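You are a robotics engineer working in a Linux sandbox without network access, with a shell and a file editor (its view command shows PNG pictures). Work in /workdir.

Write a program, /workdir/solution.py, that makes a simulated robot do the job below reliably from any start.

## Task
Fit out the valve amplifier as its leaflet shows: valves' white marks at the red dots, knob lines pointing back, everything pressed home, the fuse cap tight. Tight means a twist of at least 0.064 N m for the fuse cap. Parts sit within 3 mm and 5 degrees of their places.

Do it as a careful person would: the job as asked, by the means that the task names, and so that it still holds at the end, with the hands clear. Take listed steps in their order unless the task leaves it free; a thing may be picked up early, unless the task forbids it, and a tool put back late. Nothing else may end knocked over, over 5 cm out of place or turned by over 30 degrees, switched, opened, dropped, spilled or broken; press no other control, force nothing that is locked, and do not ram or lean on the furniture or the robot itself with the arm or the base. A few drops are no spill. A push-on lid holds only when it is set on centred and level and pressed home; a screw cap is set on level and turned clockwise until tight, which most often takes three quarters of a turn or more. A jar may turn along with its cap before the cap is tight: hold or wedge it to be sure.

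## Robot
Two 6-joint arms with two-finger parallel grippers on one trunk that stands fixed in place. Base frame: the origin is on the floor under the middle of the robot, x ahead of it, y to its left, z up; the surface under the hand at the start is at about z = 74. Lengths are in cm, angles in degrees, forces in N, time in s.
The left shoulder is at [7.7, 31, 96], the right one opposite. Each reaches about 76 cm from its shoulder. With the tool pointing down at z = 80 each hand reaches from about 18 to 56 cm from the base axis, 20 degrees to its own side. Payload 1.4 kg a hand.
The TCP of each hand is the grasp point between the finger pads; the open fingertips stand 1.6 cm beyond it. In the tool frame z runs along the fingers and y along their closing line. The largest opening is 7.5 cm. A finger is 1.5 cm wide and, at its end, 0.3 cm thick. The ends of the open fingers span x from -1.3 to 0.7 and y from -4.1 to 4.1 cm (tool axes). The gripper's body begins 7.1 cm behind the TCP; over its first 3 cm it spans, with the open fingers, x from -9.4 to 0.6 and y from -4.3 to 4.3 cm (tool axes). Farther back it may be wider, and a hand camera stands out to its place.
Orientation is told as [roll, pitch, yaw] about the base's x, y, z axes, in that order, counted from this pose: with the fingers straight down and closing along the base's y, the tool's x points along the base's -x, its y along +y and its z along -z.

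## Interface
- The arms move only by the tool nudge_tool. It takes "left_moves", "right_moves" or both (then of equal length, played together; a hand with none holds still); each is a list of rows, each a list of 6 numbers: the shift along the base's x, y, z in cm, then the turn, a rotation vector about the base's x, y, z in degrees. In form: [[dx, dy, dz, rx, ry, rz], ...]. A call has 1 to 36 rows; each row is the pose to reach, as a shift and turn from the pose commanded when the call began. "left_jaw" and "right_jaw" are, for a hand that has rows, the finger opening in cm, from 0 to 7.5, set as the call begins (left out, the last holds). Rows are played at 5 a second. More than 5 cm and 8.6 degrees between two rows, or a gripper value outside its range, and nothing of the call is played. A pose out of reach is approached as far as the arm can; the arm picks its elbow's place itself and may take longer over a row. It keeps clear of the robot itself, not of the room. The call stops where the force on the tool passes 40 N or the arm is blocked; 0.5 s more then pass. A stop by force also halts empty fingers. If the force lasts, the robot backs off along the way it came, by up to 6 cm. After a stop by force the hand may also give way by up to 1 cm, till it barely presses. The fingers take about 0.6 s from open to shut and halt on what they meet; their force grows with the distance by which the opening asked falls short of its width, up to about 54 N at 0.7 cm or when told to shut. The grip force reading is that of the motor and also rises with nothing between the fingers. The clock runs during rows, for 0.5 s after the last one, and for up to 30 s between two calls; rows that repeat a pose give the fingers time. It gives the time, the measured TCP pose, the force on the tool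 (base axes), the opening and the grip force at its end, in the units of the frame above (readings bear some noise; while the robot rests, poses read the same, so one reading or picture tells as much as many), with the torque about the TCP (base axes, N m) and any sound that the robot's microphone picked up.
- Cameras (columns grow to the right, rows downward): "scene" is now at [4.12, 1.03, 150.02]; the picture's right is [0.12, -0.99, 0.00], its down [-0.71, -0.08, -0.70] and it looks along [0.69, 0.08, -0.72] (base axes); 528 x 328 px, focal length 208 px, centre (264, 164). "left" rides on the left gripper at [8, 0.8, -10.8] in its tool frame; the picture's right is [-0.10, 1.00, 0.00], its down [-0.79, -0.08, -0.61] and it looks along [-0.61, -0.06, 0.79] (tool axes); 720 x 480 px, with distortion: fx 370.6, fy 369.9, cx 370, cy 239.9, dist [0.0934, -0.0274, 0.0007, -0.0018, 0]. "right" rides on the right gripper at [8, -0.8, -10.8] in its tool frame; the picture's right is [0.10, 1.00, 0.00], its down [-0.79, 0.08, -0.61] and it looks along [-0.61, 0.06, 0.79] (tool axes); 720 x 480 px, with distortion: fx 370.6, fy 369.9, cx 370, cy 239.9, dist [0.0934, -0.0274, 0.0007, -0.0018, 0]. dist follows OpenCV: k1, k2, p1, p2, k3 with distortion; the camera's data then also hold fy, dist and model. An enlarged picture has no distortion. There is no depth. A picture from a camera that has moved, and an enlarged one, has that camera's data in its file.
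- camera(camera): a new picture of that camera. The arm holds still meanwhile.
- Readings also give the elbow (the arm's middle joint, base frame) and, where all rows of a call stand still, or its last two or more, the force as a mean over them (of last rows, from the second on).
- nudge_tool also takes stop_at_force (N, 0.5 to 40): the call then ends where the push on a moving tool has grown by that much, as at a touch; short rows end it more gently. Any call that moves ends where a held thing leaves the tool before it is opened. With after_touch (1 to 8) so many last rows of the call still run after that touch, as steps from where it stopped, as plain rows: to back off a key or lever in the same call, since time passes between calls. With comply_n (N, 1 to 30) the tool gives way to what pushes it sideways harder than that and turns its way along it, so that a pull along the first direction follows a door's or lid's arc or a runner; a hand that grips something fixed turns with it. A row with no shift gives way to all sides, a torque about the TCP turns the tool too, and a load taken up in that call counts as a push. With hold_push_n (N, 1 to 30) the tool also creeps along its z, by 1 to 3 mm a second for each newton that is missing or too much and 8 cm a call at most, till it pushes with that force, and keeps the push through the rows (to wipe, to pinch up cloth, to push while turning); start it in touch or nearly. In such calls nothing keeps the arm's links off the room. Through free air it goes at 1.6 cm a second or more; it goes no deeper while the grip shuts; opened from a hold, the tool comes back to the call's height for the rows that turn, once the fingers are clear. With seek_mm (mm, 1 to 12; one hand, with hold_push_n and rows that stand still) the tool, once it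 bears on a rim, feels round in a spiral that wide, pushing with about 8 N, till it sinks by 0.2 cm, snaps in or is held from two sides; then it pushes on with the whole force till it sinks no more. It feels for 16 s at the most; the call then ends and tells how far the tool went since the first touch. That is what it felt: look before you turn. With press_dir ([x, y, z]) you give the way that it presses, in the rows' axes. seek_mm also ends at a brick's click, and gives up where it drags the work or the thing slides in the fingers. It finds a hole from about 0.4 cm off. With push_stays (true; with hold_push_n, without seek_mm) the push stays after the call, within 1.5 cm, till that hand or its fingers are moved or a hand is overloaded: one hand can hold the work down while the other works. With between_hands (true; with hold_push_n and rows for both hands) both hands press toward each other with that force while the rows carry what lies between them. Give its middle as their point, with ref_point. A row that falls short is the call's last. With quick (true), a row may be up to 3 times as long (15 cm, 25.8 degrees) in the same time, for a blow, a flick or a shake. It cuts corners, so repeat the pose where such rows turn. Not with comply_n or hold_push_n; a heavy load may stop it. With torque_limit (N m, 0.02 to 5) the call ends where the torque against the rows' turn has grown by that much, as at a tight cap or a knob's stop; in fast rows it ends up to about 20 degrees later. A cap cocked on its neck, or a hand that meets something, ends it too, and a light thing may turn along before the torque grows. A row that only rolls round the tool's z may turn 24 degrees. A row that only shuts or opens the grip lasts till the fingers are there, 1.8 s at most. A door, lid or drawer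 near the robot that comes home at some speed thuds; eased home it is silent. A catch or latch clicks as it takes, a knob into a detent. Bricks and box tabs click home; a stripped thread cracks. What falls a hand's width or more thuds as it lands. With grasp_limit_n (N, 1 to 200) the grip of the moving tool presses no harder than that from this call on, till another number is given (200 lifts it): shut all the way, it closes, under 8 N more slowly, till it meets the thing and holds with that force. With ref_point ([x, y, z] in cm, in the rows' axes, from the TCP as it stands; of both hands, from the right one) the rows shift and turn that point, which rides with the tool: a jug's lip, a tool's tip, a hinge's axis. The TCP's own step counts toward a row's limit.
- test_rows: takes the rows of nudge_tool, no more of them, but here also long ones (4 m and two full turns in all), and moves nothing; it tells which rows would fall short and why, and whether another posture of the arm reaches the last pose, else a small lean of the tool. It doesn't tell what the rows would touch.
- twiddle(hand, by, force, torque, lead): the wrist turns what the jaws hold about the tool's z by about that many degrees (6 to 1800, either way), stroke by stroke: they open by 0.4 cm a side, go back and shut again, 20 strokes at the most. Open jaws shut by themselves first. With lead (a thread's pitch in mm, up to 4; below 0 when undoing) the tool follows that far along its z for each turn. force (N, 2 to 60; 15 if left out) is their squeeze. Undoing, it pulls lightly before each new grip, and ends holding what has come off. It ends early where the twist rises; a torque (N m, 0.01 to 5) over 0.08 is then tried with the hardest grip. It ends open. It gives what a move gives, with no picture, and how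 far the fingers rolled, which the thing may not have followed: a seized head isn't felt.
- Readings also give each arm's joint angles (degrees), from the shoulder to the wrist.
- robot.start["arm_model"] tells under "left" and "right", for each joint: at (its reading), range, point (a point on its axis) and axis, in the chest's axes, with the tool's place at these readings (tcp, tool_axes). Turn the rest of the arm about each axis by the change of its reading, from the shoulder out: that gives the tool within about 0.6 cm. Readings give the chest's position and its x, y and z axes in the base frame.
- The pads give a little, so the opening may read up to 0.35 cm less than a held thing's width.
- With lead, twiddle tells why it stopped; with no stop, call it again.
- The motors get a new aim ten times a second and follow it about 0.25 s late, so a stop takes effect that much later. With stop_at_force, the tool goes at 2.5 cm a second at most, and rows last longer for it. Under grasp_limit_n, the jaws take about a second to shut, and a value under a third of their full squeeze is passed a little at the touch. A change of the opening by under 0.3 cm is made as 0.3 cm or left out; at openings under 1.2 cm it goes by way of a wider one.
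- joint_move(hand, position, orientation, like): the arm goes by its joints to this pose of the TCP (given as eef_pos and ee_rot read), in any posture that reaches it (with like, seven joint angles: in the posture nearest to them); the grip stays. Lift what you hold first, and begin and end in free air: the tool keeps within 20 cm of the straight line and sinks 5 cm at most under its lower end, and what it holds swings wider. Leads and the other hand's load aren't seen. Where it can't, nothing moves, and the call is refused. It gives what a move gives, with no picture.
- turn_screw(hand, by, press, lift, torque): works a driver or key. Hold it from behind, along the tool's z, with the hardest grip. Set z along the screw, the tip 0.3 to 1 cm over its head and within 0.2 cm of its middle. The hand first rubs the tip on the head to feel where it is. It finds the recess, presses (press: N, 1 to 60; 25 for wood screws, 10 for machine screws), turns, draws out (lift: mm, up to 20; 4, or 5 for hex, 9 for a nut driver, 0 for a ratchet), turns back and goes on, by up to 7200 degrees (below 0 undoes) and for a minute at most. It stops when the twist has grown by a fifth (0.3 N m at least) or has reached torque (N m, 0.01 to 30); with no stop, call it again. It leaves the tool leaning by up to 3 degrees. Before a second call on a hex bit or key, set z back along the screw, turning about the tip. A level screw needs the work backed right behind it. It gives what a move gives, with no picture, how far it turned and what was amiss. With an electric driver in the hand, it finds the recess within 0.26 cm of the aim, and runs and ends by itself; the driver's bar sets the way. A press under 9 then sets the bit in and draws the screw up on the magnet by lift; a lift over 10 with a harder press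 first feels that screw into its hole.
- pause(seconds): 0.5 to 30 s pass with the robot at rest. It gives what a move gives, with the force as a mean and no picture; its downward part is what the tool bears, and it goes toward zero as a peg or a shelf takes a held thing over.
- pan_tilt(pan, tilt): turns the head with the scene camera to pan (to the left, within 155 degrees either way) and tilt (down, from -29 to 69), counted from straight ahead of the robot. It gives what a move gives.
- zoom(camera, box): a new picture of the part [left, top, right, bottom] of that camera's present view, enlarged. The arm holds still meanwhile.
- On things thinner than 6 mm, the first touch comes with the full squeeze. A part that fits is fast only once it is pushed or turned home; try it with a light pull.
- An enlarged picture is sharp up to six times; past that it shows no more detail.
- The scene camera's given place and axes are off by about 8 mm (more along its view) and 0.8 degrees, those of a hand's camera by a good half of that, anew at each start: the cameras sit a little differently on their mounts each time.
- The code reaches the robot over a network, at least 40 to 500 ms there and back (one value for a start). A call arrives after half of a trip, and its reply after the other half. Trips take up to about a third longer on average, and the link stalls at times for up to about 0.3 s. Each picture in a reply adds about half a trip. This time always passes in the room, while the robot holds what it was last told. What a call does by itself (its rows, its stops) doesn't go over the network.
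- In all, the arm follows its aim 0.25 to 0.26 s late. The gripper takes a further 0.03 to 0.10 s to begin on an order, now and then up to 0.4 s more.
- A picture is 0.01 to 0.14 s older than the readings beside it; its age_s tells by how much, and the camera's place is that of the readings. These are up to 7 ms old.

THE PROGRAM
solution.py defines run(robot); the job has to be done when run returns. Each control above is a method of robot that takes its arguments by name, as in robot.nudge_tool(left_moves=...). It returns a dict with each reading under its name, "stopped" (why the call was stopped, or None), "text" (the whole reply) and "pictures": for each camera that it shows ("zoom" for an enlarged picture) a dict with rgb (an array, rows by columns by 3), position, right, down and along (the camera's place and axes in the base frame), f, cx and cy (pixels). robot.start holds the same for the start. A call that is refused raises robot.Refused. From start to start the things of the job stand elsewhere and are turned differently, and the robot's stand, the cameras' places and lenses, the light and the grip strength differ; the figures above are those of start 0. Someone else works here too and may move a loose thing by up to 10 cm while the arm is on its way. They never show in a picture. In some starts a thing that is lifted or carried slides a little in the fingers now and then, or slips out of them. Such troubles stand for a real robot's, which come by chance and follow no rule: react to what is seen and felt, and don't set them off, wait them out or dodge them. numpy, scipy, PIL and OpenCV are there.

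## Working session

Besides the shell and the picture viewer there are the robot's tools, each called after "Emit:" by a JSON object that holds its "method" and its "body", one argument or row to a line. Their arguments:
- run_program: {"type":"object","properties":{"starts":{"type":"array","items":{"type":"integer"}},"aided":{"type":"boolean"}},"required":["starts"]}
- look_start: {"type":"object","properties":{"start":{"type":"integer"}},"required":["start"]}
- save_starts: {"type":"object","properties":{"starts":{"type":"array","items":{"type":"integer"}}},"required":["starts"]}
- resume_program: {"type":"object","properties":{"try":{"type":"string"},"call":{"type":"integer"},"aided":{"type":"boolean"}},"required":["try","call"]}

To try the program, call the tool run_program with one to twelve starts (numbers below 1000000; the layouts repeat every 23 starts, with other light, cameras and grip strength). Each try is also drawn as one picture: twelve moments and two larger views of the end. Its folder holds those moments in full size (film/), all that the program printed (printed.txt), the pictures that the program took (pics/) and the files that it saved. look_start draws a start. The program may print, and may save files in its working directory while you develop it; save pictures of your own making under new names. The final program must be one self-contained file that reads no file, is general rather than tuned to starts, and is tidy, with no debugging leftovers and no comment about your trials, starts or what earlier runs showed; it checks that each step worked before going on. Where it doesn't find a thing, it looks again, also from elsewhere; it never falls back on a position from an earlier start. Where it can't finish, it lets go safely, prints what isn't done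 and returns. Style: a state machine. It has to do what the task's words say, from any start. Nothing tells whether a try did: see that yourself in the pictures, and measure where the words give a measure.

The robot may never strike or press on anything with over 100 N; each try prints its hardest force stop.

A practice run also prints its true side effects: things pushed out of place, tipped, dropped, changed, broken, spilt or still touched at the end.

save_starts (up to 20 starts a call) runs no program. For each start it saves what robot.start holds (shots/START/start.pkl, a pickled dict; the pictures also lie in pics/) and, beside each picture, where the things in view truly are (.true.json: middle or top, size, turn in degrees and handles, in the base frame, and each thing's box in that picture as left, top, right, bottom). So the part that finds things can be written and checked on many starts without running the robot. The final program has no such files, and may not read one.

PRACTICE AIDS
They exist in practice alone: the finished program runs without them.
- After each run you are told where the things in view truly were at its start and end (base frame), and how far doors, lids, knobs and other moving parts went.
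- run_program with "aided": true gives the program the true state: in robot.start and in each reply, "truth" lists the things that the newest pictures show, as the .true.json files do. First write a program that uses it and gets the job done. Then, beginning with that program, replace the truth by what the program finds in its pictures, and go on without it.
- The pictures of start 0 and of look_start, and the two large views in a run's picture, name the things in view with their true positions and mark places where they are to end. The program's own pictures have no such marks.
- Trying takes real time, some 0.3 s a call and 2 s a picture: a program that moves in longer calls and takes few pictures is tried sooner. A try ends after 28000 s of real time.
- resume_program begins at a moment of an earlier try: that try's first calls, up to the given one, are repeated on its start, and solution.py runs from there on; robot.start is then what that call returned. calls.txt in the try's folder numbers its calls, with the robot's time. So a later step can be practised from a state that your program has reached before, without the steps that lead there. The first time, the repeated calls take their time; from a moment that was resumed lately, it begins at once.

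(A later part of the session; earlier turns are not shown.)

```bash
cd /workdir && cat src/parts.py src/model.py
```

```text
RED, GOLD, WOOD, BLUE, DARK, BRIGHT = range(6)


class Badge:
    """A white stripe that shows how a round thing is turned: (x, z) points along it, and half its angle."""

    def __init__(self, points, half):
        self.points, self.half = np.insert(np.array(points, float), 1, 0.0, axis=1), int(half)

    def turn(self, view, T, solids):
        """By how many degrees the thing at T has to be turned for its stripe to match the picture, or None."""
        points = np.array([self.points @ rot_z(angle).T for angle in range(360)])
        pixels = view.project(apply(T, points))
        seen = ~hidden(points.reshape(-1, 3), inverse(T)[:3, 3], solids).reshape(360, -1) & view.contains(pixels)
        colours = np.log(view.sample(pixels) + 8)
        shade = seen * (2 * colours.min(axis=-1) - colours.max(axis=-1))

        def mean(offset, reach):
            total, count = (np.roll(ndimage.uniform_filter1d(a.sum(axis=1, dtype=float), 2 * reach + 1, mode="wrap"), -offset)
                            for a in (shade, seen))
            return np.where(count > 0.3 * len(self.points), total / np.maximum(count, 0.01), np.nan)

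        contrast = np.nan_to_num(mean(0, self.half - 1) - np.maximum(mean(self.half + 5, 3), mean(-self.half - 5, 3)))
        across, along = np.gradient(pixels.mean(axis=1), axis=0), pixels[:, -1] - pixels[:, 0]
        area = np.abs(across[:, 0] * along[:, 1] - across[:, 1] * along[:, 0])
        contrast[area < 0.28 * area.max()] = 0.0
        best = int(contrast.argmax())
        rival = contrast[np.abs(wrap(np.arange(360) - best)) > 2 * self.half].max()
        return float(wrap(best)) if contrast[best] > max(0.35, 1.5 * rival) else None


class Swatch:
    """Points of a thing that have one colour, and points round them that have not."""

    def __init__(self, colour, inside, outside):
        self.colour, self.points = colour, np.r_[inside, outside]
        self.weights = np.r_[np.full(len(inside), 1 / len(inside)), np.full(len(outside), -1 / len(outside))]


def circle(radius, height, count=12):
    angle = np.linspace(0, 2 * np.pi, count, endpoint=False)
    return np.c_[radius * np.cos(angle), radius * np.sin(angle), np.full(count, height)]


def lattice(xs, ys, height):
    return np.array([(x, y, height) for x in xs for y in ys], float)


class Thing:
    """Something that can be fitted to a picture, by the circles and outlines of its round body."""
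    angular = False      # whether its outline changes as it turns
    badge = None         # the stripe that shows the turn of a round thing, where that matters
    turn_seen = False    # whether this stripe has been seen
    rings = ()           # sharp circular edges, as (radius, height)
    flanks = ()          # sharp outlines, as pairs of (radius, height)
    spacing = 0.12       # distance between marks along an edge
    swatches = ()        # its colours, by which it is told from afar
    grain = 0.3          # step of a search for these colours
    yaws = (0,)          # turns that this search tries
    stands = 0.0         # height of its frame over the table where it is laid out
    holder = None        # the block in which it stands, or the amplifier once it is fitted
    place = None         # its pose in the base frame, once it is found
    former = None        # the point at which it stood before it went missing
    likeness = 0.0       # how well the head last saw its colours at its place

    def details(self, eye):
        return Marks()

    def match(self, view, T, screens):
        """1 if the picture shows that this thing and not one of a like shape is at T, -1 if another, 0 if unsure."""
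        return 1

    def marks(self, eye, screens):
        """The marks that can be seen from the eye (own frame) past the screens."""
        marks = self.details(eye)
        for ring in self.rings:
            marks += ring_marks(*ring, self.spacing)
        for flank in self.flanks:
            marks += flank_marks(*flank, eye, self.spacing)
        return marks[~hidden(marks.points, eye, [(self.opaque, np.eye(4), -0.04)] + screens)]


class Amplifier(Thing):
    name, angular, grain, yaws = "amplifier", True, 1.2, range(-90, 91, 10)
    body = Box((-8.7, -13.2, 0), (8.7, 13.2, PLATE))
    swatches = (Swatch(BRIGHT, lattice((-7, -4, -1, 2), range(-10, 11, 4), PLATE),
                       np.r_[lattice((-10.5, 6.5), range(-10, 11, 4), PLATE), lattice((-6, -2, 2), (-14, 14), PLATE)]),
                Swatch(DARK, lattice((-8.5,), range(-10, 11, 2), PLATE / 2), lattice((-6.5, -11.5), range(-10, 11, 4), 2.5)))

    def __init__(self, valves):
        self.valves = valves

    def marks(self, eye, screens):
        """Its own marks, and the collars of the valves that hide so many of these once they are fitted."""
        marks = amplifier_marks(eye, screens)
        for valve in self.valves:
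            if valve.holder is self:
                collar = valve.collar_marks(eye - valve.seat[:3, 3]).moved(valve.seat)
                solids = [(shape, at, -0.09 if shape is valve.body else margin) for shape, at, margin in screens]
                marks += collar[~hidden(collar.points, eye, solids)]
        return marks


class Block(Thing):
    """A wooden block in which parts stand."""
    angular = True

    def __init__(self, name, depth, width, height, holes):
        self.name, self.holes = name, holes
        self.clear()
        self.body = self.opaque = Box((-depth / 2, -width / 2, 0), (depth / 2, width / 2, height))
        self.grain, self.yaws = depth / 16 + 0.1, range(-45, 45, 10) if depth == width else range(-90, 90, 15)
        shares = np.linspace(-0.5, 0.5, 5)
        rim = np.r_[lattice(shares, (-0.5, 0.5), 0), lattice((-0.5, 0.5), shares[1:-1], 0)]
        self.swatches = (Swatch(WOOD, rim * (depth - 1.4, width - 1.4, 0) + UP * height,
                                rim * (depth + 3, width + 3, 0) + UP * height / 2),)

    def clear(self):
        """Forget what stands in which hole."""
        self.unknown = list(self.holes)          # holes whose parts have not shown their stripes yet
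        self.evidence = collections.Counter()    # how much speaks for each pair of part and hole
        self.stand_ins = []                      # solids for those of these holes that may hold an unknown part

    def details(self, eye):
        (x, y, z), marks = self.body.high, Marks()
        corners = [(x, y), (-x, y), (-x, -y), (x, -y)]
        for first, second in zip(corners, corners[1:] + corners[:1]):
            for start, end in (((*first, 0), (*second, 0)), ((*first, z), (*second, z)), ((*first, 0), (*first, z))):
                marks += line_marks(start, end, x / 10)
        return marks


class Part(Thing):
    """A loose part. Its frame lies in the middle of its underside, x toward the amplifier's back when fitted."""
    hangs = 0.0          # how far it reaches below its frame
    draw = 0.0           # how far it sticks in the block that holds it
    pad = (-0.3, 0.0, 0.8)
    squeeze = 40.0
    leeway = 0.08        # how far off it may be aimed at its opening
    probes = (0.5, 1.2)  # how far beyond that opening the hand is sent to try it
    shove = 0.0          # force that it takes to get it into that opening
    askew = 180.0        # turn on its seat beyond which it is set on anew
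    fastening = "press"  # the state that makes it fast
    faint = False        # whether it is better found by its block than by itself
    leans = range(10, 56, 5)
    turns = range(-90, 91, 10)

    def __init__(self, name, profile, seat, gates, grip_height):
        self.name, self.seat = name, pose(seat)
        self.body = self.opaque = Lathe(profile)
        self.gates, self.grip_height = gates, grip_height
        self.width = 2 * float(self.body.radius_at(grip_height))
        self.shoulder = self.body.z[self.body.r >= self.width / 2].max()    # the highest point that is as wide as this
        self.standoff = self.body.top - grip_height + 3.5

    @property
    def guide(self):
        """The thing that the hand steers by on its way to the part."""
        return self.holder if self.faint and self.holder is not None else self

    def hold(self, heading, lean, back=0.0):
        """The tool's pose in the part's frame, drawn back along the fingers by so much."""
        R = hand_rotation(heading, lean)
        return pose(vec(0, 0, self.grip_height) - R @ (self.pad + back * UP), R)

    def skin(self):
        """Points round the part, with room below it for a slide in the fingers."""
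        return np.concatenate([circle(self.body.radius, z, 8) for z in np.linspace(-self.hangs - 1.0, self.body.top, 5)])


class Valve(Part):
    stands, hangs, draw, pad = 2.0, 1.4, 1.4, (0.0, 0.0, 0.0)
    turns, probes, shove = range(-50, 51, 10), (0.5,), 14.0
    badge = Badge([(-1.48, z) for z in np.linspace(0.4, 1.7, 6)], 8.2)

    def __init__(self, name, colour, height, collar, disc, bulbous):
        self.glass, self.collar, self.colour = [(1.4, 2.3), (1.4, height - 1.35)], collar, colour
        if bulbous:
            self.glass = [(1.35, 2.3), (1.74, 0.425 * height), (1.9, 0.617 * height), (1.36, 0.797 * height),
                          (1.36, height - 1.22)]
        profile = [(1.46, 0), (1.46, collar), *self.glass, (1.1, height - 0.45), (0.5, height)]
        super().__init__(name, profile, (0, SOCKET_Y[name], SOCKET_TOP), (1.45,), 0.59 * height if bulbous else 5.0)
        self.opaque = Lathe([(1.46, 0), (1.46, collar), (0.5, collar), (0.5, 3.0), (0.85, 3.0), (0.85, disc),
                             (1.15, disc), (1.15, height - 0.75), (0.5, height - 0.15)])
        self.rings = ((1.46, 0.0), (1.46, collar), (1.362, collar), (1.16, disc))
        self.flanks = (((1.46, 0.05), (1.46, 2.05)), *zip(self.glass, self.glass[1:]))

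    def match(self, view, T, screens):
        """Valves are told apart by the colour of their collars."""
        eye, points = inverse(T)[:3, 3], np.concatenate([circle(1.46, z, 36) for z in (0.6, 1.0, 1.4)])
        points = points[(unit(eye - points) * unit(points * (1, 1, 0))).sum(axis=1) > 0.2]
        pixels = view.project(apply(T, points[~hidden(points, eye, screens)]))
        pixels = pixels[view.contains(pixels)]
        if len(pixels) < 18:
            return 0
        red, green, blue = np.log(np.median(view.sample(pixels), axis=0) + 6)
        shown = {RED: red > green + 0.65, BLUE: blue > green + 0.15, DARK: blue < green < red < green + 0.5}
        return 1 if shown[self.colour] else -int(any(shown.values()))

    def collar_marks(self, eye):
        marks = flank_marks((1.45, 0.1), (1.45, 2.0), eye, self.spacing)
        for y, z in ((-0.21, 0.01), (0.21, self.collar + 0.04)):
            marks += ring_marks(1.41, z, self.spacing) + line_marks((-1.474, y, 0.25), (-1.474, y, 1.85), self.spacing)
        return marks

    def details(self, eye):
        marks = dome_marks(*self.glass[-1], self.body.top, eye)
        for side in (-1, 1):
            marks += line_marks((-1.474, side * 0.21, 0.25), (-1.474, side * 0.21, 1.85), 0.08)
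            pin = vec(-0.6, side * 0.595, 0)
            marks += flank_marks((0.184, -1.27), (0.184, 0), eye - pin, 0.1).moved(pose(pin))
        for z in (0.18, self.collar - 0.18):
            marks += line_marks((-1.474, -0.15, z), (-1.474, 0.15, z), 0.08)
        return marks


class Shield(Part):
    pad, spacing = (0.0, 0.0, 0.0), 0.2
    rings = ((2.05, 0.0), (2.0, 9.6), (0.78, 9.6))
    flanks = (((2.05, 0.1), (2.05, 9.4)),)
    swatches = (Swatch(DARK, circle(0.3, 9.6, 4), circle(1.4, 9.6)),)

    def __init__(self):
        super().__init__("shield", [(2.05, 0), (2.05, 9.6)], (0, SOCKET_Y["driver"], PLATE), (9.1, 1.7), 7.6)


class Fuse(Part):
    stands, draw, squeeze, spacing, fastening, faint = 0.4, 1.2, 25.0, 0.05, "lower", True
    rings = ((0.3175, 0.055), (0.263, 0.61), (0.3175, 2.645), (0.263, 3.2))
    flanks = (((0.3175, 0.08), (0.3175, 0.52)), ((0.292, 0.7), (0.292, 2.5)), ((0.3175, 2.68), (0.3175, 3.12)))

    def __init__(self):
        super().__init__("fuse", [(0.3175, 0), (0.3175, 3.2)], (FRONT_ROW, HOLDER_Y, PLATE), (2.13,), 2.75)
        self.opaque = Lathe([(0.26, 0), (0.3175, 0.055), (0.3175, 0.55), (0.26, 0.61), (0, 0.61), (0, 2.59), (0.26, 2.59),
                             (0.3175, 2.645), (0.3175, 3.145), (0.26, 3.2)])


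class Cap(Part):
    fastening, leans = "set_on", (35, 40)
    rings = ((0.98, 0.0), (0.91, 2.2))
    flanks = (((0.99, 0.05), (0.99, 2.05)),)
    swatches = (Swatch(DARK, circle(0.65, 1.1, 8), circle(2.4, 1.1)),)

    def __init__(self):
        super().__init__("fuse cap", [(1.0, 0), (1.0, 2.2)], (FRONT_ROW, HOLDER_Y, PLATE + 1.3), (0.83,), 1.55)


class Knob(Part):
    spacing, squeeze, askew = 0.07, 50.0, 4.3

    def __init__(self, name, radius, colour):
        skirt, self.face = 1.1 * radius, 0.9 * radius
        profile = [(skirt, 0), (skirt, 0.2), (radius, 0.35), (radius, 1.76), (self.face, 1.9)]
        super().__init__(name, profile, (FRONT_ROW, DIALS[name][0], PLATE + 0.3), (1.3,), 1.4)
        self.swatches = (Swatch(colour, circle(0.65 * radius, 1.0, 8), circle(radius + 1.4, 1.0)),)
        self.badge = Badge([(x * self.face, 1.92) for x in np.linspace(0.45, 0.9, 6)], 7.0 / self.face)
        self.rings, self.flanks = ((skirt, 0.0), (self.face, 1.9)), (((radius - 0.02, 0.5), (radius - 0.02, 1.7)),)

    def details(self, eye):
        sides = (line_marks((0.2, y, 1.926), (self.face - 0.05, y, 1.926), 0.05) for y in (-0.085, 0.085))
        return sum(sides, Marks())


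def parts_in_order():
    return [Valve("rectifier", RED, 8.7, 2.087, 7.15, True), Valve("output R", DARK, 9.3, 2.11, 7.5, True),
            Valve("output L", DARK, 9.3, 2.11, 7.5, True), Valve("driver", BLUE, 7.4, 2.16, 6.61, False),
            Shield(), Fuse(), Cap(), Knob("small knob", 1.05, RED), Knob("large knob", 1.45, GOLD)]


ROBOT_PLATE = Box((-8.2, -43.2, 79.8), (16.2, 43.2, 86.2))    # the robot's own base, on which the arms stand
WALLS = (Box((-90, -70, -10), (40, -59, 80)), Box((25, -70, 0), (40, 70, 30)))    # side wall and leaflets, from the amplifier
SHOULDER = Lathe([(4.3, -10.0), (4.3, -5.0), (6.2, -3.0), (6.2, 7.0)])    # an arm's first two joints, round its foot
# ------------------------------------------------- the amplifier and its parts
# The amplifier's frame lies on the table under its middle, x toward its back.

TABLE = 74.0
SOCKET_TOP = 6.9
PLATE = SOCKET_TOP - 1.7
SOCKET_Y = {"driver": 8.8, "output L": 2.7, "output R": -3.1, "rectifier": -8.9}
HOLES = np.array([(-0.6, 0.595), (-0.6, -0.595), (0.55, 0.555), (0.55, -0.555), (-1.39, 0.0)])
FRONT_ROW = -5.84
DIALS = {"small knob": (6.2, 1.448), "large knob": (0.0, 1.9)}
HOLDER_Y = -8.5
SOCKET = Lathe([(1.8, PLATE), (1.8, SOCKET_TOP)])
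SHAFT = Lathe([(0.62, PLATE), (0.62, PLATE + 0.25), (0.3, PLATE + 0.25), (0.3, PLATE + 1.49)])
HOLDER = Lathe([(0.937, PLATE), (0.937, PLATE + 1.3), (0.625, PLATE + 1.3), (0.625, PLATE + 2.13)])
TRANSFORMERS = [Box((4.0, 5.5, PLATE), (8.4, 10.9, 10.2)), Box((4.0, -1.1, PLATE), (8.4, 4.3, 10.2)),
                Box((4.0, -11.1, PLATE), (8.4, -3.4, 11.4))]
CHASSIS = [(box, np.eye(4)) for box in (Box((-8.5, -12, 0), (8.5, 12, PLATE)), Box((-8.7, 12, 0), (8.7, 13.2, PLATE + 0.2)),
                                        Box((-8.7, -13.2, 0), (8.7, -12, PLATE + 0.2)))]
FITTINGS = ([(SOCKET, pose((0, y, 0))) for y in SOCKET_Y.values()]
            + [(SHAFT, pose((FRONT_ROW, y, 0))) for y, _ in DIALS.values()]
            + [(HOLDER, pose((FRONT_ROW, HOLDER_Y, 0)))] + [(box, np.eye(4)) for box in TRANSFORMERS])


def amplifier_marks(eye, screens=()):
    """Holes, dots, dial ticks and edges of the amplifier that can be seen from the eye."""
    marks = Marks([(x, y + dy, SOCKET_TOP) for y in SOCKET_Y.values() for x, dy in HOLES], (1, 0, 0), 0.21)
    for y, radius in DIALS.values():
        angles = np.radians(27.0 * np.arange(-5, 6))
        marks += Marks([(FRONT_ROW + radius * math.cos(a), y + radius * math.sin(a), PLATE) for a in angles],
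                       (1, 0, 0), 0.1)
    marks += line_marks((-8.31, -11.5, PLATE - 0.13), (-8.31, 11.5, PLATE - 0.13), 0.7)
    for y in (-11.9, 11.92):
        marks += line_marks((-8, y, PLATE - 0.04), (3.5, y, PLATE - 0.04), 0.7)
    for box in TRANSFORMERS:
        low, high = box.middle[1] - box.half[1] + 0.5, box.middle[1] + box.half[1] - 0.5
        marks += line_marks((4.03, low, PLATE), (4.03, high, PLATE), 0.9)
    for y in SOCKET_Y.values():
        marks += ring_marks(1.77, SOCKET_TOP - 0.03, 0.8).moved(pose((0, y, 0)))
    at = vec(FRONT_ROW, HOLDER_Y, 0)
    corners = list(zip(HOLDER.r, HOLDER.z))
    holder = flank_marks(*corners[:2], eye - at, 0.2) + flank_marks(*corners[2:], eye - at, 0.2)
    for corner in (corners[0], corners[1], corners[3], (0.34, HOLDER.top - 0.02)):
        holder += ring_marks(*corner, 0.25)
    marks += holder.moved(pose(at))
    solids = [(shape, place, -0.06) for shape, place in FITTINGS] + list(screens)
    return marks[~hidden(marks.points, eye, solids)]


def finger_marks(opening):
    """The outline of the two fingers as their own camera sees it, in the tool frame."""
    outer = [(0.45, 0.27, 1.55), (0.45, 0.74, -1.08), (0.5, 1.24, -2.4), (0.55, 1.77, -3.8)]
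    inner = [(0.35, 0.0, 1.6), (-0.75, 0.0, 1.6), (-2.6, 0.06, -0.4), (-4.08, 0.12, -2.4)]
    marks = Marks()
    for side in (-1, 1):
        for corners in (outer, inner):
            corners = [(x, side * (opening / 2 + y), z) for x, y, z in corners]
            for start, end in zip(corners, corners[1:]):
                marks += line_marks(start, end, 0.2)
        marks += Marks([(0.42, side * (opening / 2 + y), 1.6) for y in (0.1, 0.135, 0.17)], (0, 1, 0))
    return marks
```

```bash
cd /workdir && cat src/see.py src/arm.py
```

```text
# ------------------------------------------------------ measuring from near by

GOOD = 0.5    # share of its marks that a model has to meet


def calibrate_mount(arm, view):
    """Find where the hand camera truly sits from the open fingers in its picture."""
    T, marks = inverse(arm.mount), finger_marks(arm.opening)
    depths = [shifted(T, (0, 0, d)) for d in np.arange(-1.6, 1.7, 0.2)]
    starts = search(view, marks, T, disc(1.6, 0.08, arm.mount[:3, 0], arm.mount[:3, 1]), depths, 0.08, 3)
    spread = variances(1, 1, 1, 0.4, 0.4, 0.4)
    best = max((refine(view, lambda _: marks, start, start, spread, (0.2, 0.12, 0.08, 0.05, 0.05)) for start in starts),
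               key=lambda fit: fit.support)
    if best.support > 0.75:
        arm.mount = inverse(best.T)
    return best.support > 0.75


def moved_screens(T, screens):
    return [(shape, T @ at, margin) for shape, at, margin in screens]


class Subject:
    """A thing in a camera's view, with all that may hide it. Its poses are given in the camera's frame.

    A round thing may prove to be turned about its axis; that spin is kept apart from the fitted pose."""

    def __init__(self, thing, expected, viewer, room):
        self.thing, self.expected, self.spin, self.turn_seen = thing, expected, np.eye(4), False
        place = viewer.camera @ expected
        self.fixed = moved_screens(inverse(place), room.screens(thing, place))
        self.hand = viewer.hand(0.07 if thing in room.parts else 0.15)

    def screens(self, T):
        return moved_screens(inverse(self.spin), self.fixed + moved_screens(inverse(T), self.hand))

    def marks(self, T):
        return self.thing.marks(inverse(T @ self.spin)[:3, 3], self.screens(T)).moved(self.spin)

    def fit(self, view, spread):
        """Fit from the expected pose; where that is poor, search as far round it as it is in doubt."""
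        expected, doubt = self.expected, math.sqrt(np.linalg.eigvalsh(spread[:3, :3])[-1])
        fits = [refine(view, self.marks, expected, expected, spread, (0.3, 0.2, 0.12, 0.07, 0.05))]
        if fits[0].support < 0.75:
            grain = float(np.clip(doubt / 3, 0.06, 0.2))
            heights = math.sqrt(spread[2, 2]) * (np.linspace(-1.5, 1.5, 5) if doubt > 0.4 else vec(-1.5, 0, 1.5))
            turns = math.sqrt(spread[5, 5]) * np.linspace(-2, 2, 7) if self.thing.angular else (0,)
            variants = [expected @ pose((0, 0, z), rot_z(turn)) for turn in turns for z in heights]
            reaches = [reach for reach in (0.5, 0.4, 0.3, 0.2, 0.12, 0.07, 0.05) if reach <= 2.5 * grain + 0.06]
            for start in search(view, self.marks(expected), expected, disc(min(3 * doubt + 0.4, 4.5), grain), variants, grain, 3):
                fits.append(refine(view, self.marks, start, expected, spread, reaches))
        return self.spun(view, max(fits, key=lambda fit: fit.merit), spread)

    def spun(self, view, fit, spread):
        """The fit once more, if the thing's stripe lies elsewhere than the fit has it."""
        if self.thing.badge is None or fit.support < GOOD:
            return fit
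        turn = self.thing.badge.turn(view, fit.T, [(self.thing.opaque, np.eye(4), -0.04)] + self.screens(fit.T))
        self.turn_seen = turn is not None and self.thing.match(view, fit.T, self.screens(fit.T)) > 0
        if turn is None or abs(turn) < 3:
            return fit
        drift = own_step(fit.T, self.expected)[5]
        self.spin = pose(rotation=rot_z(turn + drift))
        return refine(view, self.marks, fit.T @ pose(rotation=rot_z(-drift)), self.expected, spread, (0.07, 0.05))


def in_sight(viewer, thing, room):
    """The share of a standing thing's marks that the camera should see from where it is."""
    T = inverse(viewer.camera) @ thing.place
    marks = visible_marks(viewer.lens, T, Subject(thing, T, viewer, room).marks(T))
    return len(marks) / len(thing.marks(inverse(T)[:3, 3], []))


def sight(arm, view, thing, room):
    """Find a standing thing in the hand camera's picture; correct the belief about hand and thing by it."""
    expected, slopes = arm.belief.expect(arm.joints, arm.mount, thing)
    spread = slopes @ arm.belief.covariance @ slopes.T
    if thing is room.amplifier:
        spread += variances(0.02, 0.02, 0.02, 0.05, 0.05, 0.05)
    else:
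        ray = np.r_[0.008 * inverse(expected)[:3, 3], 0, 0, 0]
        spread += variances(0.03, 0.03, 0.03, 1.5, 1.5, 1.0) + np.outer(ray, ray)
    subject = Subject(thing, expected, arm, room)
    fit = subject.fit(view, spread)
    if fit.support > GOOD:
        arm.belief.learn(slopes, spread, own_step(fit.T, expected), fit.covariance)
        thing.place, thing.turn_seen = thing.place @ subject.spin, thing.turn_seen or subject.turn_seen
    return fit


def sight_seated(arm, view, part, room):
    """Find a part on its seat: the fit, and its shift and turn from there."""
    expected = inverse(arm.camera) @ room.seat(part)
    subject = Subject(part, expected, arm, room)
    fit = subject.fit(view, variances(0.05, 0.05, 0.3, 0.5, 0.5, 4.0))
    return fit, own_step(fit.T @ subject.spin, expected)


def spread_in_hand(held, pivot, sigmas):
    """Covariance, in a held part's axes, of shifts and of turns about a pivot given in the tool's axes."""
    R, slopes = held[:3, :3], np.eye(6)
    slopes[:3, 3:] = np.radians(np.cross(np.eye(3), held[:3, 3] - pivot)).T
    slopes = np.vstack([R.T @ slopes[:3], R.T @ slopes[3:]]) * sigmas
    return slopes @ slopes.T


def sight_bent(arm, view, room, force):
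    """Find the amplifier while a push bends the arm, which teaches nothing about the arm at rest."""
    expected = inverse(arm.camera) @ room.amplifier.place
    spread = spread_in_hand(arm.mount @ expected, np.zeros(3), (1 + force / 5) * vec(0.12, 0.12, 0.12, 0.4, 0.4, 0.4))
    return Subject(room.amplifier, expected, arm, room).fit(view, spread)


def held_spread(held, part):
    return spread_in_hand(held, vec(*part.pad), vec(0.25, 0.08, 0.25, 1.5, 2.5, 1.5))


def sight_slid(arm, view, part, room):
    """Look for the held part wherever it may have slid or swung to between the fingers."""
    expected, gripped = inverse(arm.mount) @ arm.held, apply(inverse(arm.held), part.pad)[2]
    subject, across = Subject(part, expected, arm, room), inverse(arm.held)[:3, 1]
    ahead = unit(np.cross(across, UP))
    turns = [pose(rotation=rot(roll * ahead + swing * across)) for roll in range(-12, 13, 2) for swing in range(-24, 25, 6)]

    def fitted(start):
        return refine(view, subject.marks, start, start, held_spread(arm.mount @ start, part), (0.2, 0.12, 0.07, 0.05))

    fits = [fitted(expected)]
    for slide in np.arange(-3.0, 0.7, 0.6):
        if fits[0].support < 0.8 and gripped - slide < part.body.top + 1.2:
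            slid, pivot = expected @ pose((0, 0, slide)), pose((0, 0, min(gripped - slide, part.shoulder)))
            variants = [slid @ pivot @ turn @ inverse(pivot) for turn in turns]
            fits += map(fitted, search(view, subject.marks(slid), slid, disc(0.45, 0.1, UP, ahead), variants, 0.1, 2))
    fit = max(fits, key=lambda fit: fit.support * min(1.0, fit.count / 50) + 0.08 * (fit is fits[0]))
    if fit is not fits[0] and fit.support > GOOD:
        arm.held = arm.mount @ fit.T
    return fit


def sight_held(arm, view, part, room):
    """Measure how the part sits between the fingers."""
    expected, spread = inverse(arm.mount) @ arm.held, held_spread(arm.held, part)
    subject = Subject(part, expected, arm, room)
    fit = subject.fit(view, spread)
    if fit.support > GOOD:
        arm.held = arm.mount @ refine(view, subject.marks, fit.T, expected, spread, (0.04, 0.025, 0.025)).T @ subject.spin
    return fit
# -------------------------------------------------------------------- arms

class Trouble(Exception):
    """A step did not go as it should."""


class Stopped(Trouble):
    """A move was cut short."""


class Belief:
    """Kalman filter of how far the hand truly is from where the motors put it."""
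    OFFSET, SAG, FOOT, TWIST = slice(0, 6), slice(6, 10), slice(10, 13), slice(13, 16)
    PLAY, TARGET = slice(16, 22), slice(22, 26)
    SPREAD = vec(1.3, 1.0, 1.2, 2.0, 2.0, 2.0, 0.6, 0.6, 0.6, 0.6, 1.2, 1.2, 0.2, 0.5, 0.5, 0.5,
                 0.2, 0.25, 0.3, 0.5, 0.5, 0.5, 0.0, 0.0, 0.0, 0.0)
    LEVERS = vec(45.0, 25.0, 8.0, 8.0)

    def __init__(self, kinematics):
        self.kinematics = kinematics
        self.state = np.zeros(len(self.SPREAD))
        self.covariance = np.diag(self.SPREAD ** 2)
        self.joints, self.target = np.zeros(6), None

    def aim_at(self, thing):
        """From now on the place of this thing is estimated along with the hand's."""
        self.target = thing
        self.covariance[self.TARGET] = self.covariance[:, self.TARGET] = 0.0
        self.covariance[self.TARGET, self.TARGET] = np.diag(vec(0.5, 0.5, 0.05, 8.0) ** 2)

    def place(self, thing, state):
        if thing is not self.target:
            return thing.place
        x, y, z, turn = state[self.TARGET]
        return stepped(thing.place, vec(x, y, z, 0, 0, turn))

    def kept(self, q):
        """How much of the play seen at the last look still holds at these joint angles."""
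        return 0.97 * math.exp(-np.linalg.norm(q - self.joints) / 40.0)

    def tool(self, q, state=None):
        if state is None:
            state = self.state.copy()
            state[self.PLAY] *= self.kept(q)
        points, axes, T = self.kinematics.frames(q)
        lever = np.cross(axes, apply(T, (-4.4, 0, -12)) - points)[1:5, 2] / self.LEVERS
        true = q + state[self.OFFSET] + state[self.PLAY] + np.r_[0, state[self.SAG] * lever, 0]
        return shifted(self.kinematics.frames(true)[2], state[self.FOOT]) @ pose(rotation=rot(state[self.TWIST]))

    def joints_for(self, goal):
        """Motor angles that bring the true hand to the goal, or None."""
        aim = goal
        for _ in range(4):
            q = self.kinematics.solve(aim)
            if q is None:
                return None
            aim = stepped(aim, difference(goal, self.tool(q)))
        return self.kinematics.solve(aim)

    def slopes(self, q, point):
        """Shift of a tool point and turn of the true hand for a degree at each joint."""
        at = pose(point)
        return np.array([difference(self.tool(q + 0.01 * e) @ at, self.tool(q) @ at) / 0.01 for e in np.eye(6)]).T

    def expect(self, q, mount, thing):
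        """Pose of a thing in the hand camera's frame, and its slopes against the state."""
        keep = np.ones(len(self.state))
        keep[self.PLAY] = self.kept(q)
        self.state, self.joints = self.state * keep, q
        self.covariance = self.covariance * np.outer(keep, keep) + np.diag((1 - keep ** 2) * self.SPREAD ** 2)

        def seen(state):
            return inverse(self.tool(q, state) @ mount) @ self.place(thing, state)

        T = seen(self.state)
        return T, np.array([own_step(seen(self.state + 0.01 * e), T) / 0.01 for e in np.eye(len(self.state))]).T

    def learn(self, slopes, spread, step, remaining):
        gain = self.covariance @ slopes.T @ np.linalg.inv(spread)
        self.state = self.state + gain @ step
        self.covariance = self.covariance - gain @ (spread - remaining) @ gain.T
        if self.target is not None:
            self.target.place = self.place(self.target, self.state)
        self.state[self.TARGET] = 0.0


class Viewer:
    """One of the cameras; camera is where it is believed to be."""
    doubt = 0.4    # cm by which its height over the table may be off

    def __init__(self, link, name):
        self.link, self.name = link, name
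        self.lens = View(link.robot.start["pictures"][name])

    def hand(self, margin):
        """What rides in front of the lens, as screens in the camera's frame."""
        return []

    def picture(self):
        return View(self.link.robot.camera(camera=self.name)["pictures"][self.name])

    def close_up(self, points, border):
        """An enlarged picture round points of the base frame."""
        points, size = apply(inverse(self.camera), points), self.lens.size
        pixels = self.lens.project(points)
        half = np.ptp(pixels, axis=0) / 2 + border * self.lens.focal / max(points[:, 2].mean(), 1.0)
        half = size * np.clip((half / size).max(), 1 / 12, 0.48)
        middle = np.clip((pixels.min(axis=0) + pixels.max(axis=0)) / 2, half, size - half)
        box = np.r_[middle - half, middle + half].tolist()
        return View(self.link.robot.zoom(camera=self.name, box=box)["pictures"]["zoom"])


class Head(Viewer):
    def __init__(self, link):
        super().__init__(link, "scene")
        self.error, self.doubt = np.eye(4), 1.0

    @property
    def camera(self):
        return self.lens.pose @ self.error

    def face(self, point):
        way = point - self.camera[:3, 3]
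        self.link.call("pan_tilt", pan=bearing(way), tilt=min(math.degrees(math.asin(-unit(way)[2])), 68.0))
        self.lens = self.picture()


class Arm(Viewer):
    """One arm: its commanded pose, its readings and moves that allow for the joints' friction."""
    FRICTION = vec(0.2, 0.8, 0.25, 0.25, 0.3, 0.25)
    FINEST = vec(0.04, 0.08, 0.12, 0.06, 0.06, 0.12)
    STIFFNESS = vec(80.0, 80.0, 80.0, 10.0, 10.0, 10.0)

    def __init__(self, link, side):
        super().__init__(link, side)
        self.side = side
        self.kinematics = Kinematics(link.robot.start["arm_model"][side], vec(0, 0, link.reading["chest position"][2]))
        self.belief = Belief(self.kinematics)
        self.command = self.read
        self.mount = inverse(self.read) @ self.lens.pose
        self.held = None

    @property
    def read(self):
        turn = Rotation.from_euler("xyz", self.link.reading[self.side + "_ee_rot"], degrees=True)
        return pose(self.link.reading[self.side + "_eef_pos"], turn.as_matrix() @ TOOL_DOWN)

    @property
    def joints(self):
        q = self.kinematics.solve(self.read)
        return q if q is not None else np.delete(vec(*self.link.reading[self.side + "_joint angles"]), 2)

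    @property
    def tool(self):
        return self.belief.tool(self.joints)

    @property
    def camera(self):
        return self.tool @ self.mount

    def hand(self, margin):
        return [(Gripper(self.opening), inverse(self.mount), margin)]

    @property
    def opening(self):
        return self.link.reading[self.side + "_opening"]

    def allows(self, q):
        return bool(((q > self.kinematics.limits[:, 0] + 1) & (q < self.kinematics.limits[:, 1] - 1)).all())

    def posture(self, goal):
        q = self.belief.joints_for(goal)
        if q is None:
            raise Trouble("a pose is out of reach")
        return q

    def play(self, poses, jaw=None, **options):
        """Command these poses, one to a row."""
        for first in range(0, len(poses), 36):
            part = poses[first:first + 36]
            arguments = {self.side + "_moves": [difference(T, self.command).tolist() for T in part]}
            if jaw is not None:
                arguments[self.side + "_jaw"] = float(jaw)
            reply = self.link.call("nudge_tool", **arguments, **options)
            self.command = part[-1]
            if reply["stopped"] or "out of reach" in reply["text"]:
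                self.anchor()
            if reply["stopped"]:
                raise Stopped(f"the {self.side} arm {reply['stopped']}")

    def anchor(self):
        """Command the pose that the arm has now. Rows count from the command, which a stop leaves unknown."""
        reading, self.command = self.link.reading, self.read
        with contextlib.suppress(self.link.robot.Refused):
            self.link.call("joint_move", hand=self.side, position=reading[self.side + "_eef_pos"],
                           orientation=reading[self.side + "_ee_rot"], like=reading[self.side + "_joint angles"])

    def glide(self, path, pace=1.0, rest=0, **options):
        """Command the joints through a list of postures, in rows that are short enough."""
        poses, last = [], self.command
        q = self.kinematics.solve(last)
        q = self.joints if q is None else q
        for goal in path:
            for share in np.linspace(0, 1, 2 + int(4 * np.abs(goal - q).max()))[1:]:
                T = self.kinematics.frames(q + share * (goal - q))[2]
                step = difference(T, last)
                if np.linalg.norm(step[:3]) > 3.0 * pace or np.linalg.norm(step[3:]) > 6.0 * pace:
                    poses.append(T)
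                    last = T
            q = goal
        poses += [self.kinematics.frames(q)[2]] * (1 + rest)
        self.play(poses, **options)

    @property
    def trail(self):
        """How far each joint's command is ahead of the joint."""
        ordered = self.kinematics.solve(self.command)
        return np.zeros(6) if ordered is None else ordered - self.joints

    def follow(self, path, push=0.0, point=(0, 0, 0), rest=0, **options):
        """Move the true hand through the poses, each joint led by what its friction takes; push presses it down."""
        q, lead, poses = self.joints, np.clip(self.trail, -2 * self.FRICTION, 2 * self.FRICTION), []
        for goal in path:
            ahead = self.posture(goal)
            lead = np.clip(lead + 6 * (ahead - q), -self.FRICTION, self.FRICTION)
            q = ahead
            poses.append(self.kinematics.frames(q + lead + self.wind_up(q, push, point))[2])
        self.play(poses + poses[-1:] * rest, **options)

    def line(self, goal, step=1.0, **options):
        start, way = self.tool, difference(goal, self.tool)
        count = max(1, math.ceil(max(np.linalg.norm(way[:3]) / step, np.linalg.norm(way[3:]) / (3 * step))))
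        self.follow([stepped(start, way * k / count) for k in range(1, count + 1)], **options)

    def settle(self, goal, point, within, tries=5, upward=UP):
        """Bring a point of the tool to where the goal has it. A miss along upward counts for little.

        The large joints stick and slip, so the last millimetres are left to the wrist."""
        weights = np.diag(vec(1, 1, 0.2, 0.04, 0.04, 0.04))
        weights[:2, 2] = -upward[:2]
        for _ in range(tries):
            q, trail = self.joints, self.trail
            off = weights @ np.r_[apply(goal, point) - apply(self.tool, point), difference(goal, self.tool)[3:]]
            if np.linalg.norm(off) < within:
                return
            slopes = weights @ self.belief.slopes(q, point)
            for joints in ([3, 4, 5], [1, 3, 4, 5], [0, 1, 3, 4, 5], range(6)):
                gap = np.zeros(6)
                gap[joints] = np.linalg.lstsq(slopes[:, joints], off, rcond=0.002)[0]
                if np.linalg.norm(off - slopes @ gap) < 0.8 * within:
                    break
            moves, way = np.abs(gap) > self.FINEST, np.sign(gap)
            if not moves.any():
                return
            ahead = way * np.clip(way * trail + 0.3 * self.FRICTION, 0.6 * self.FRICTION, 2.0)
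            self.glide([q + np.where(moves, gap + ahead, 0.8 * trail)])

    def arc(self, point):
        """How a point of the tool moves for each cm that the shoulder alone lifts it."""
        slope = self.belief.slopes(self.joints, point)[:3, 1]
        return slope / slope[2]

    def sink(self, point, depth):
        """Lower a point of the tool by the shoulder alone; the other joints stick, so it cannot stray."""
        q, trail = self.joints, self.trail
        last = math.copysign(self.FRICTION[1], depth) - depth / self.belief.slopes(q, point)[2, 1]
        leads = np.linspace(trail[1], last, 4 + int(4 * abs(depth)))[1:]
        self.play([self.kinematics.frames(q + np.r_[0.8 * trail[0], lead, 0.8 * trail[2:]])[2] for lead in leads])

    def wind_up(self, q, force, point):
        """How far the joints' commands must lead them for a point of the tool to press down with this force."""
        return np.degrees(-force * np.degrees(self.belief.slopes(q, point)[2]) / 100 / self.STIFFNESS) if force else 0.0

    def bear(self, force, point, attitude, rock=0.0):
        """Press a point of the tool down, the hand turned as in the pose attitude, and rock the hand about that point.

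        The robot ends a very firm push as a stop, which takes the push off again."""
        pivot = apply(self.tool, point)

        def pressing(lean):
            R = rot(lean) @ attitude[:3, :3]
            q = self.posture(pose(pivot - R @ point, R))
            return q + self.wind_up(q, force, point)

        with contextlib.suppress(Stopped):
            self.glide([pressing(np.zeros(3))], pace=1.25, rest=1)
            if rock:
                self.play([self.kinematics.frames(pressing(lean))[2] for lean in circle(rock, 0.0, 12)] * 2)

    def feel_for_hole(self):
        """Press lightly down and round, until what the hand holds sinks in."""
        with contextlib.suppress(Stopped):
            self.play([self.command] * 2, hold_push_n=6, seek_mm=5, press_dir=[0, 0, -1])
            self.anchor()

    def relax(self):
        """Take the push off whatever the hand touches."""
        for _ in range(2):
            self.glide([self.joints], pace=0.5, rest=1)

    def grip(self, opening, rows=4, **options):
        self.play([self.command] * rows, jaw=opening, **options)


class Link:
    """The robot with its newest reading."""

    def __init__(self, robot):
        self.robot, self.reading, self.sounds = robot, robot.start, []

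    def call(self, name, **arguments):
        self.reading = getattr(self.robot, name)(**arguments)
        self.sounds += [line for line in self.reading["text"].split("\n") if line.startswith("heard")]
        return self.reading

    def snapped(self):
        """Whether a part has been heard to snap home, and not to pop out again."""
        heard = " ".join(self.sounds)
        return heard.rfind("snap") > heard.rfind("pop")
```

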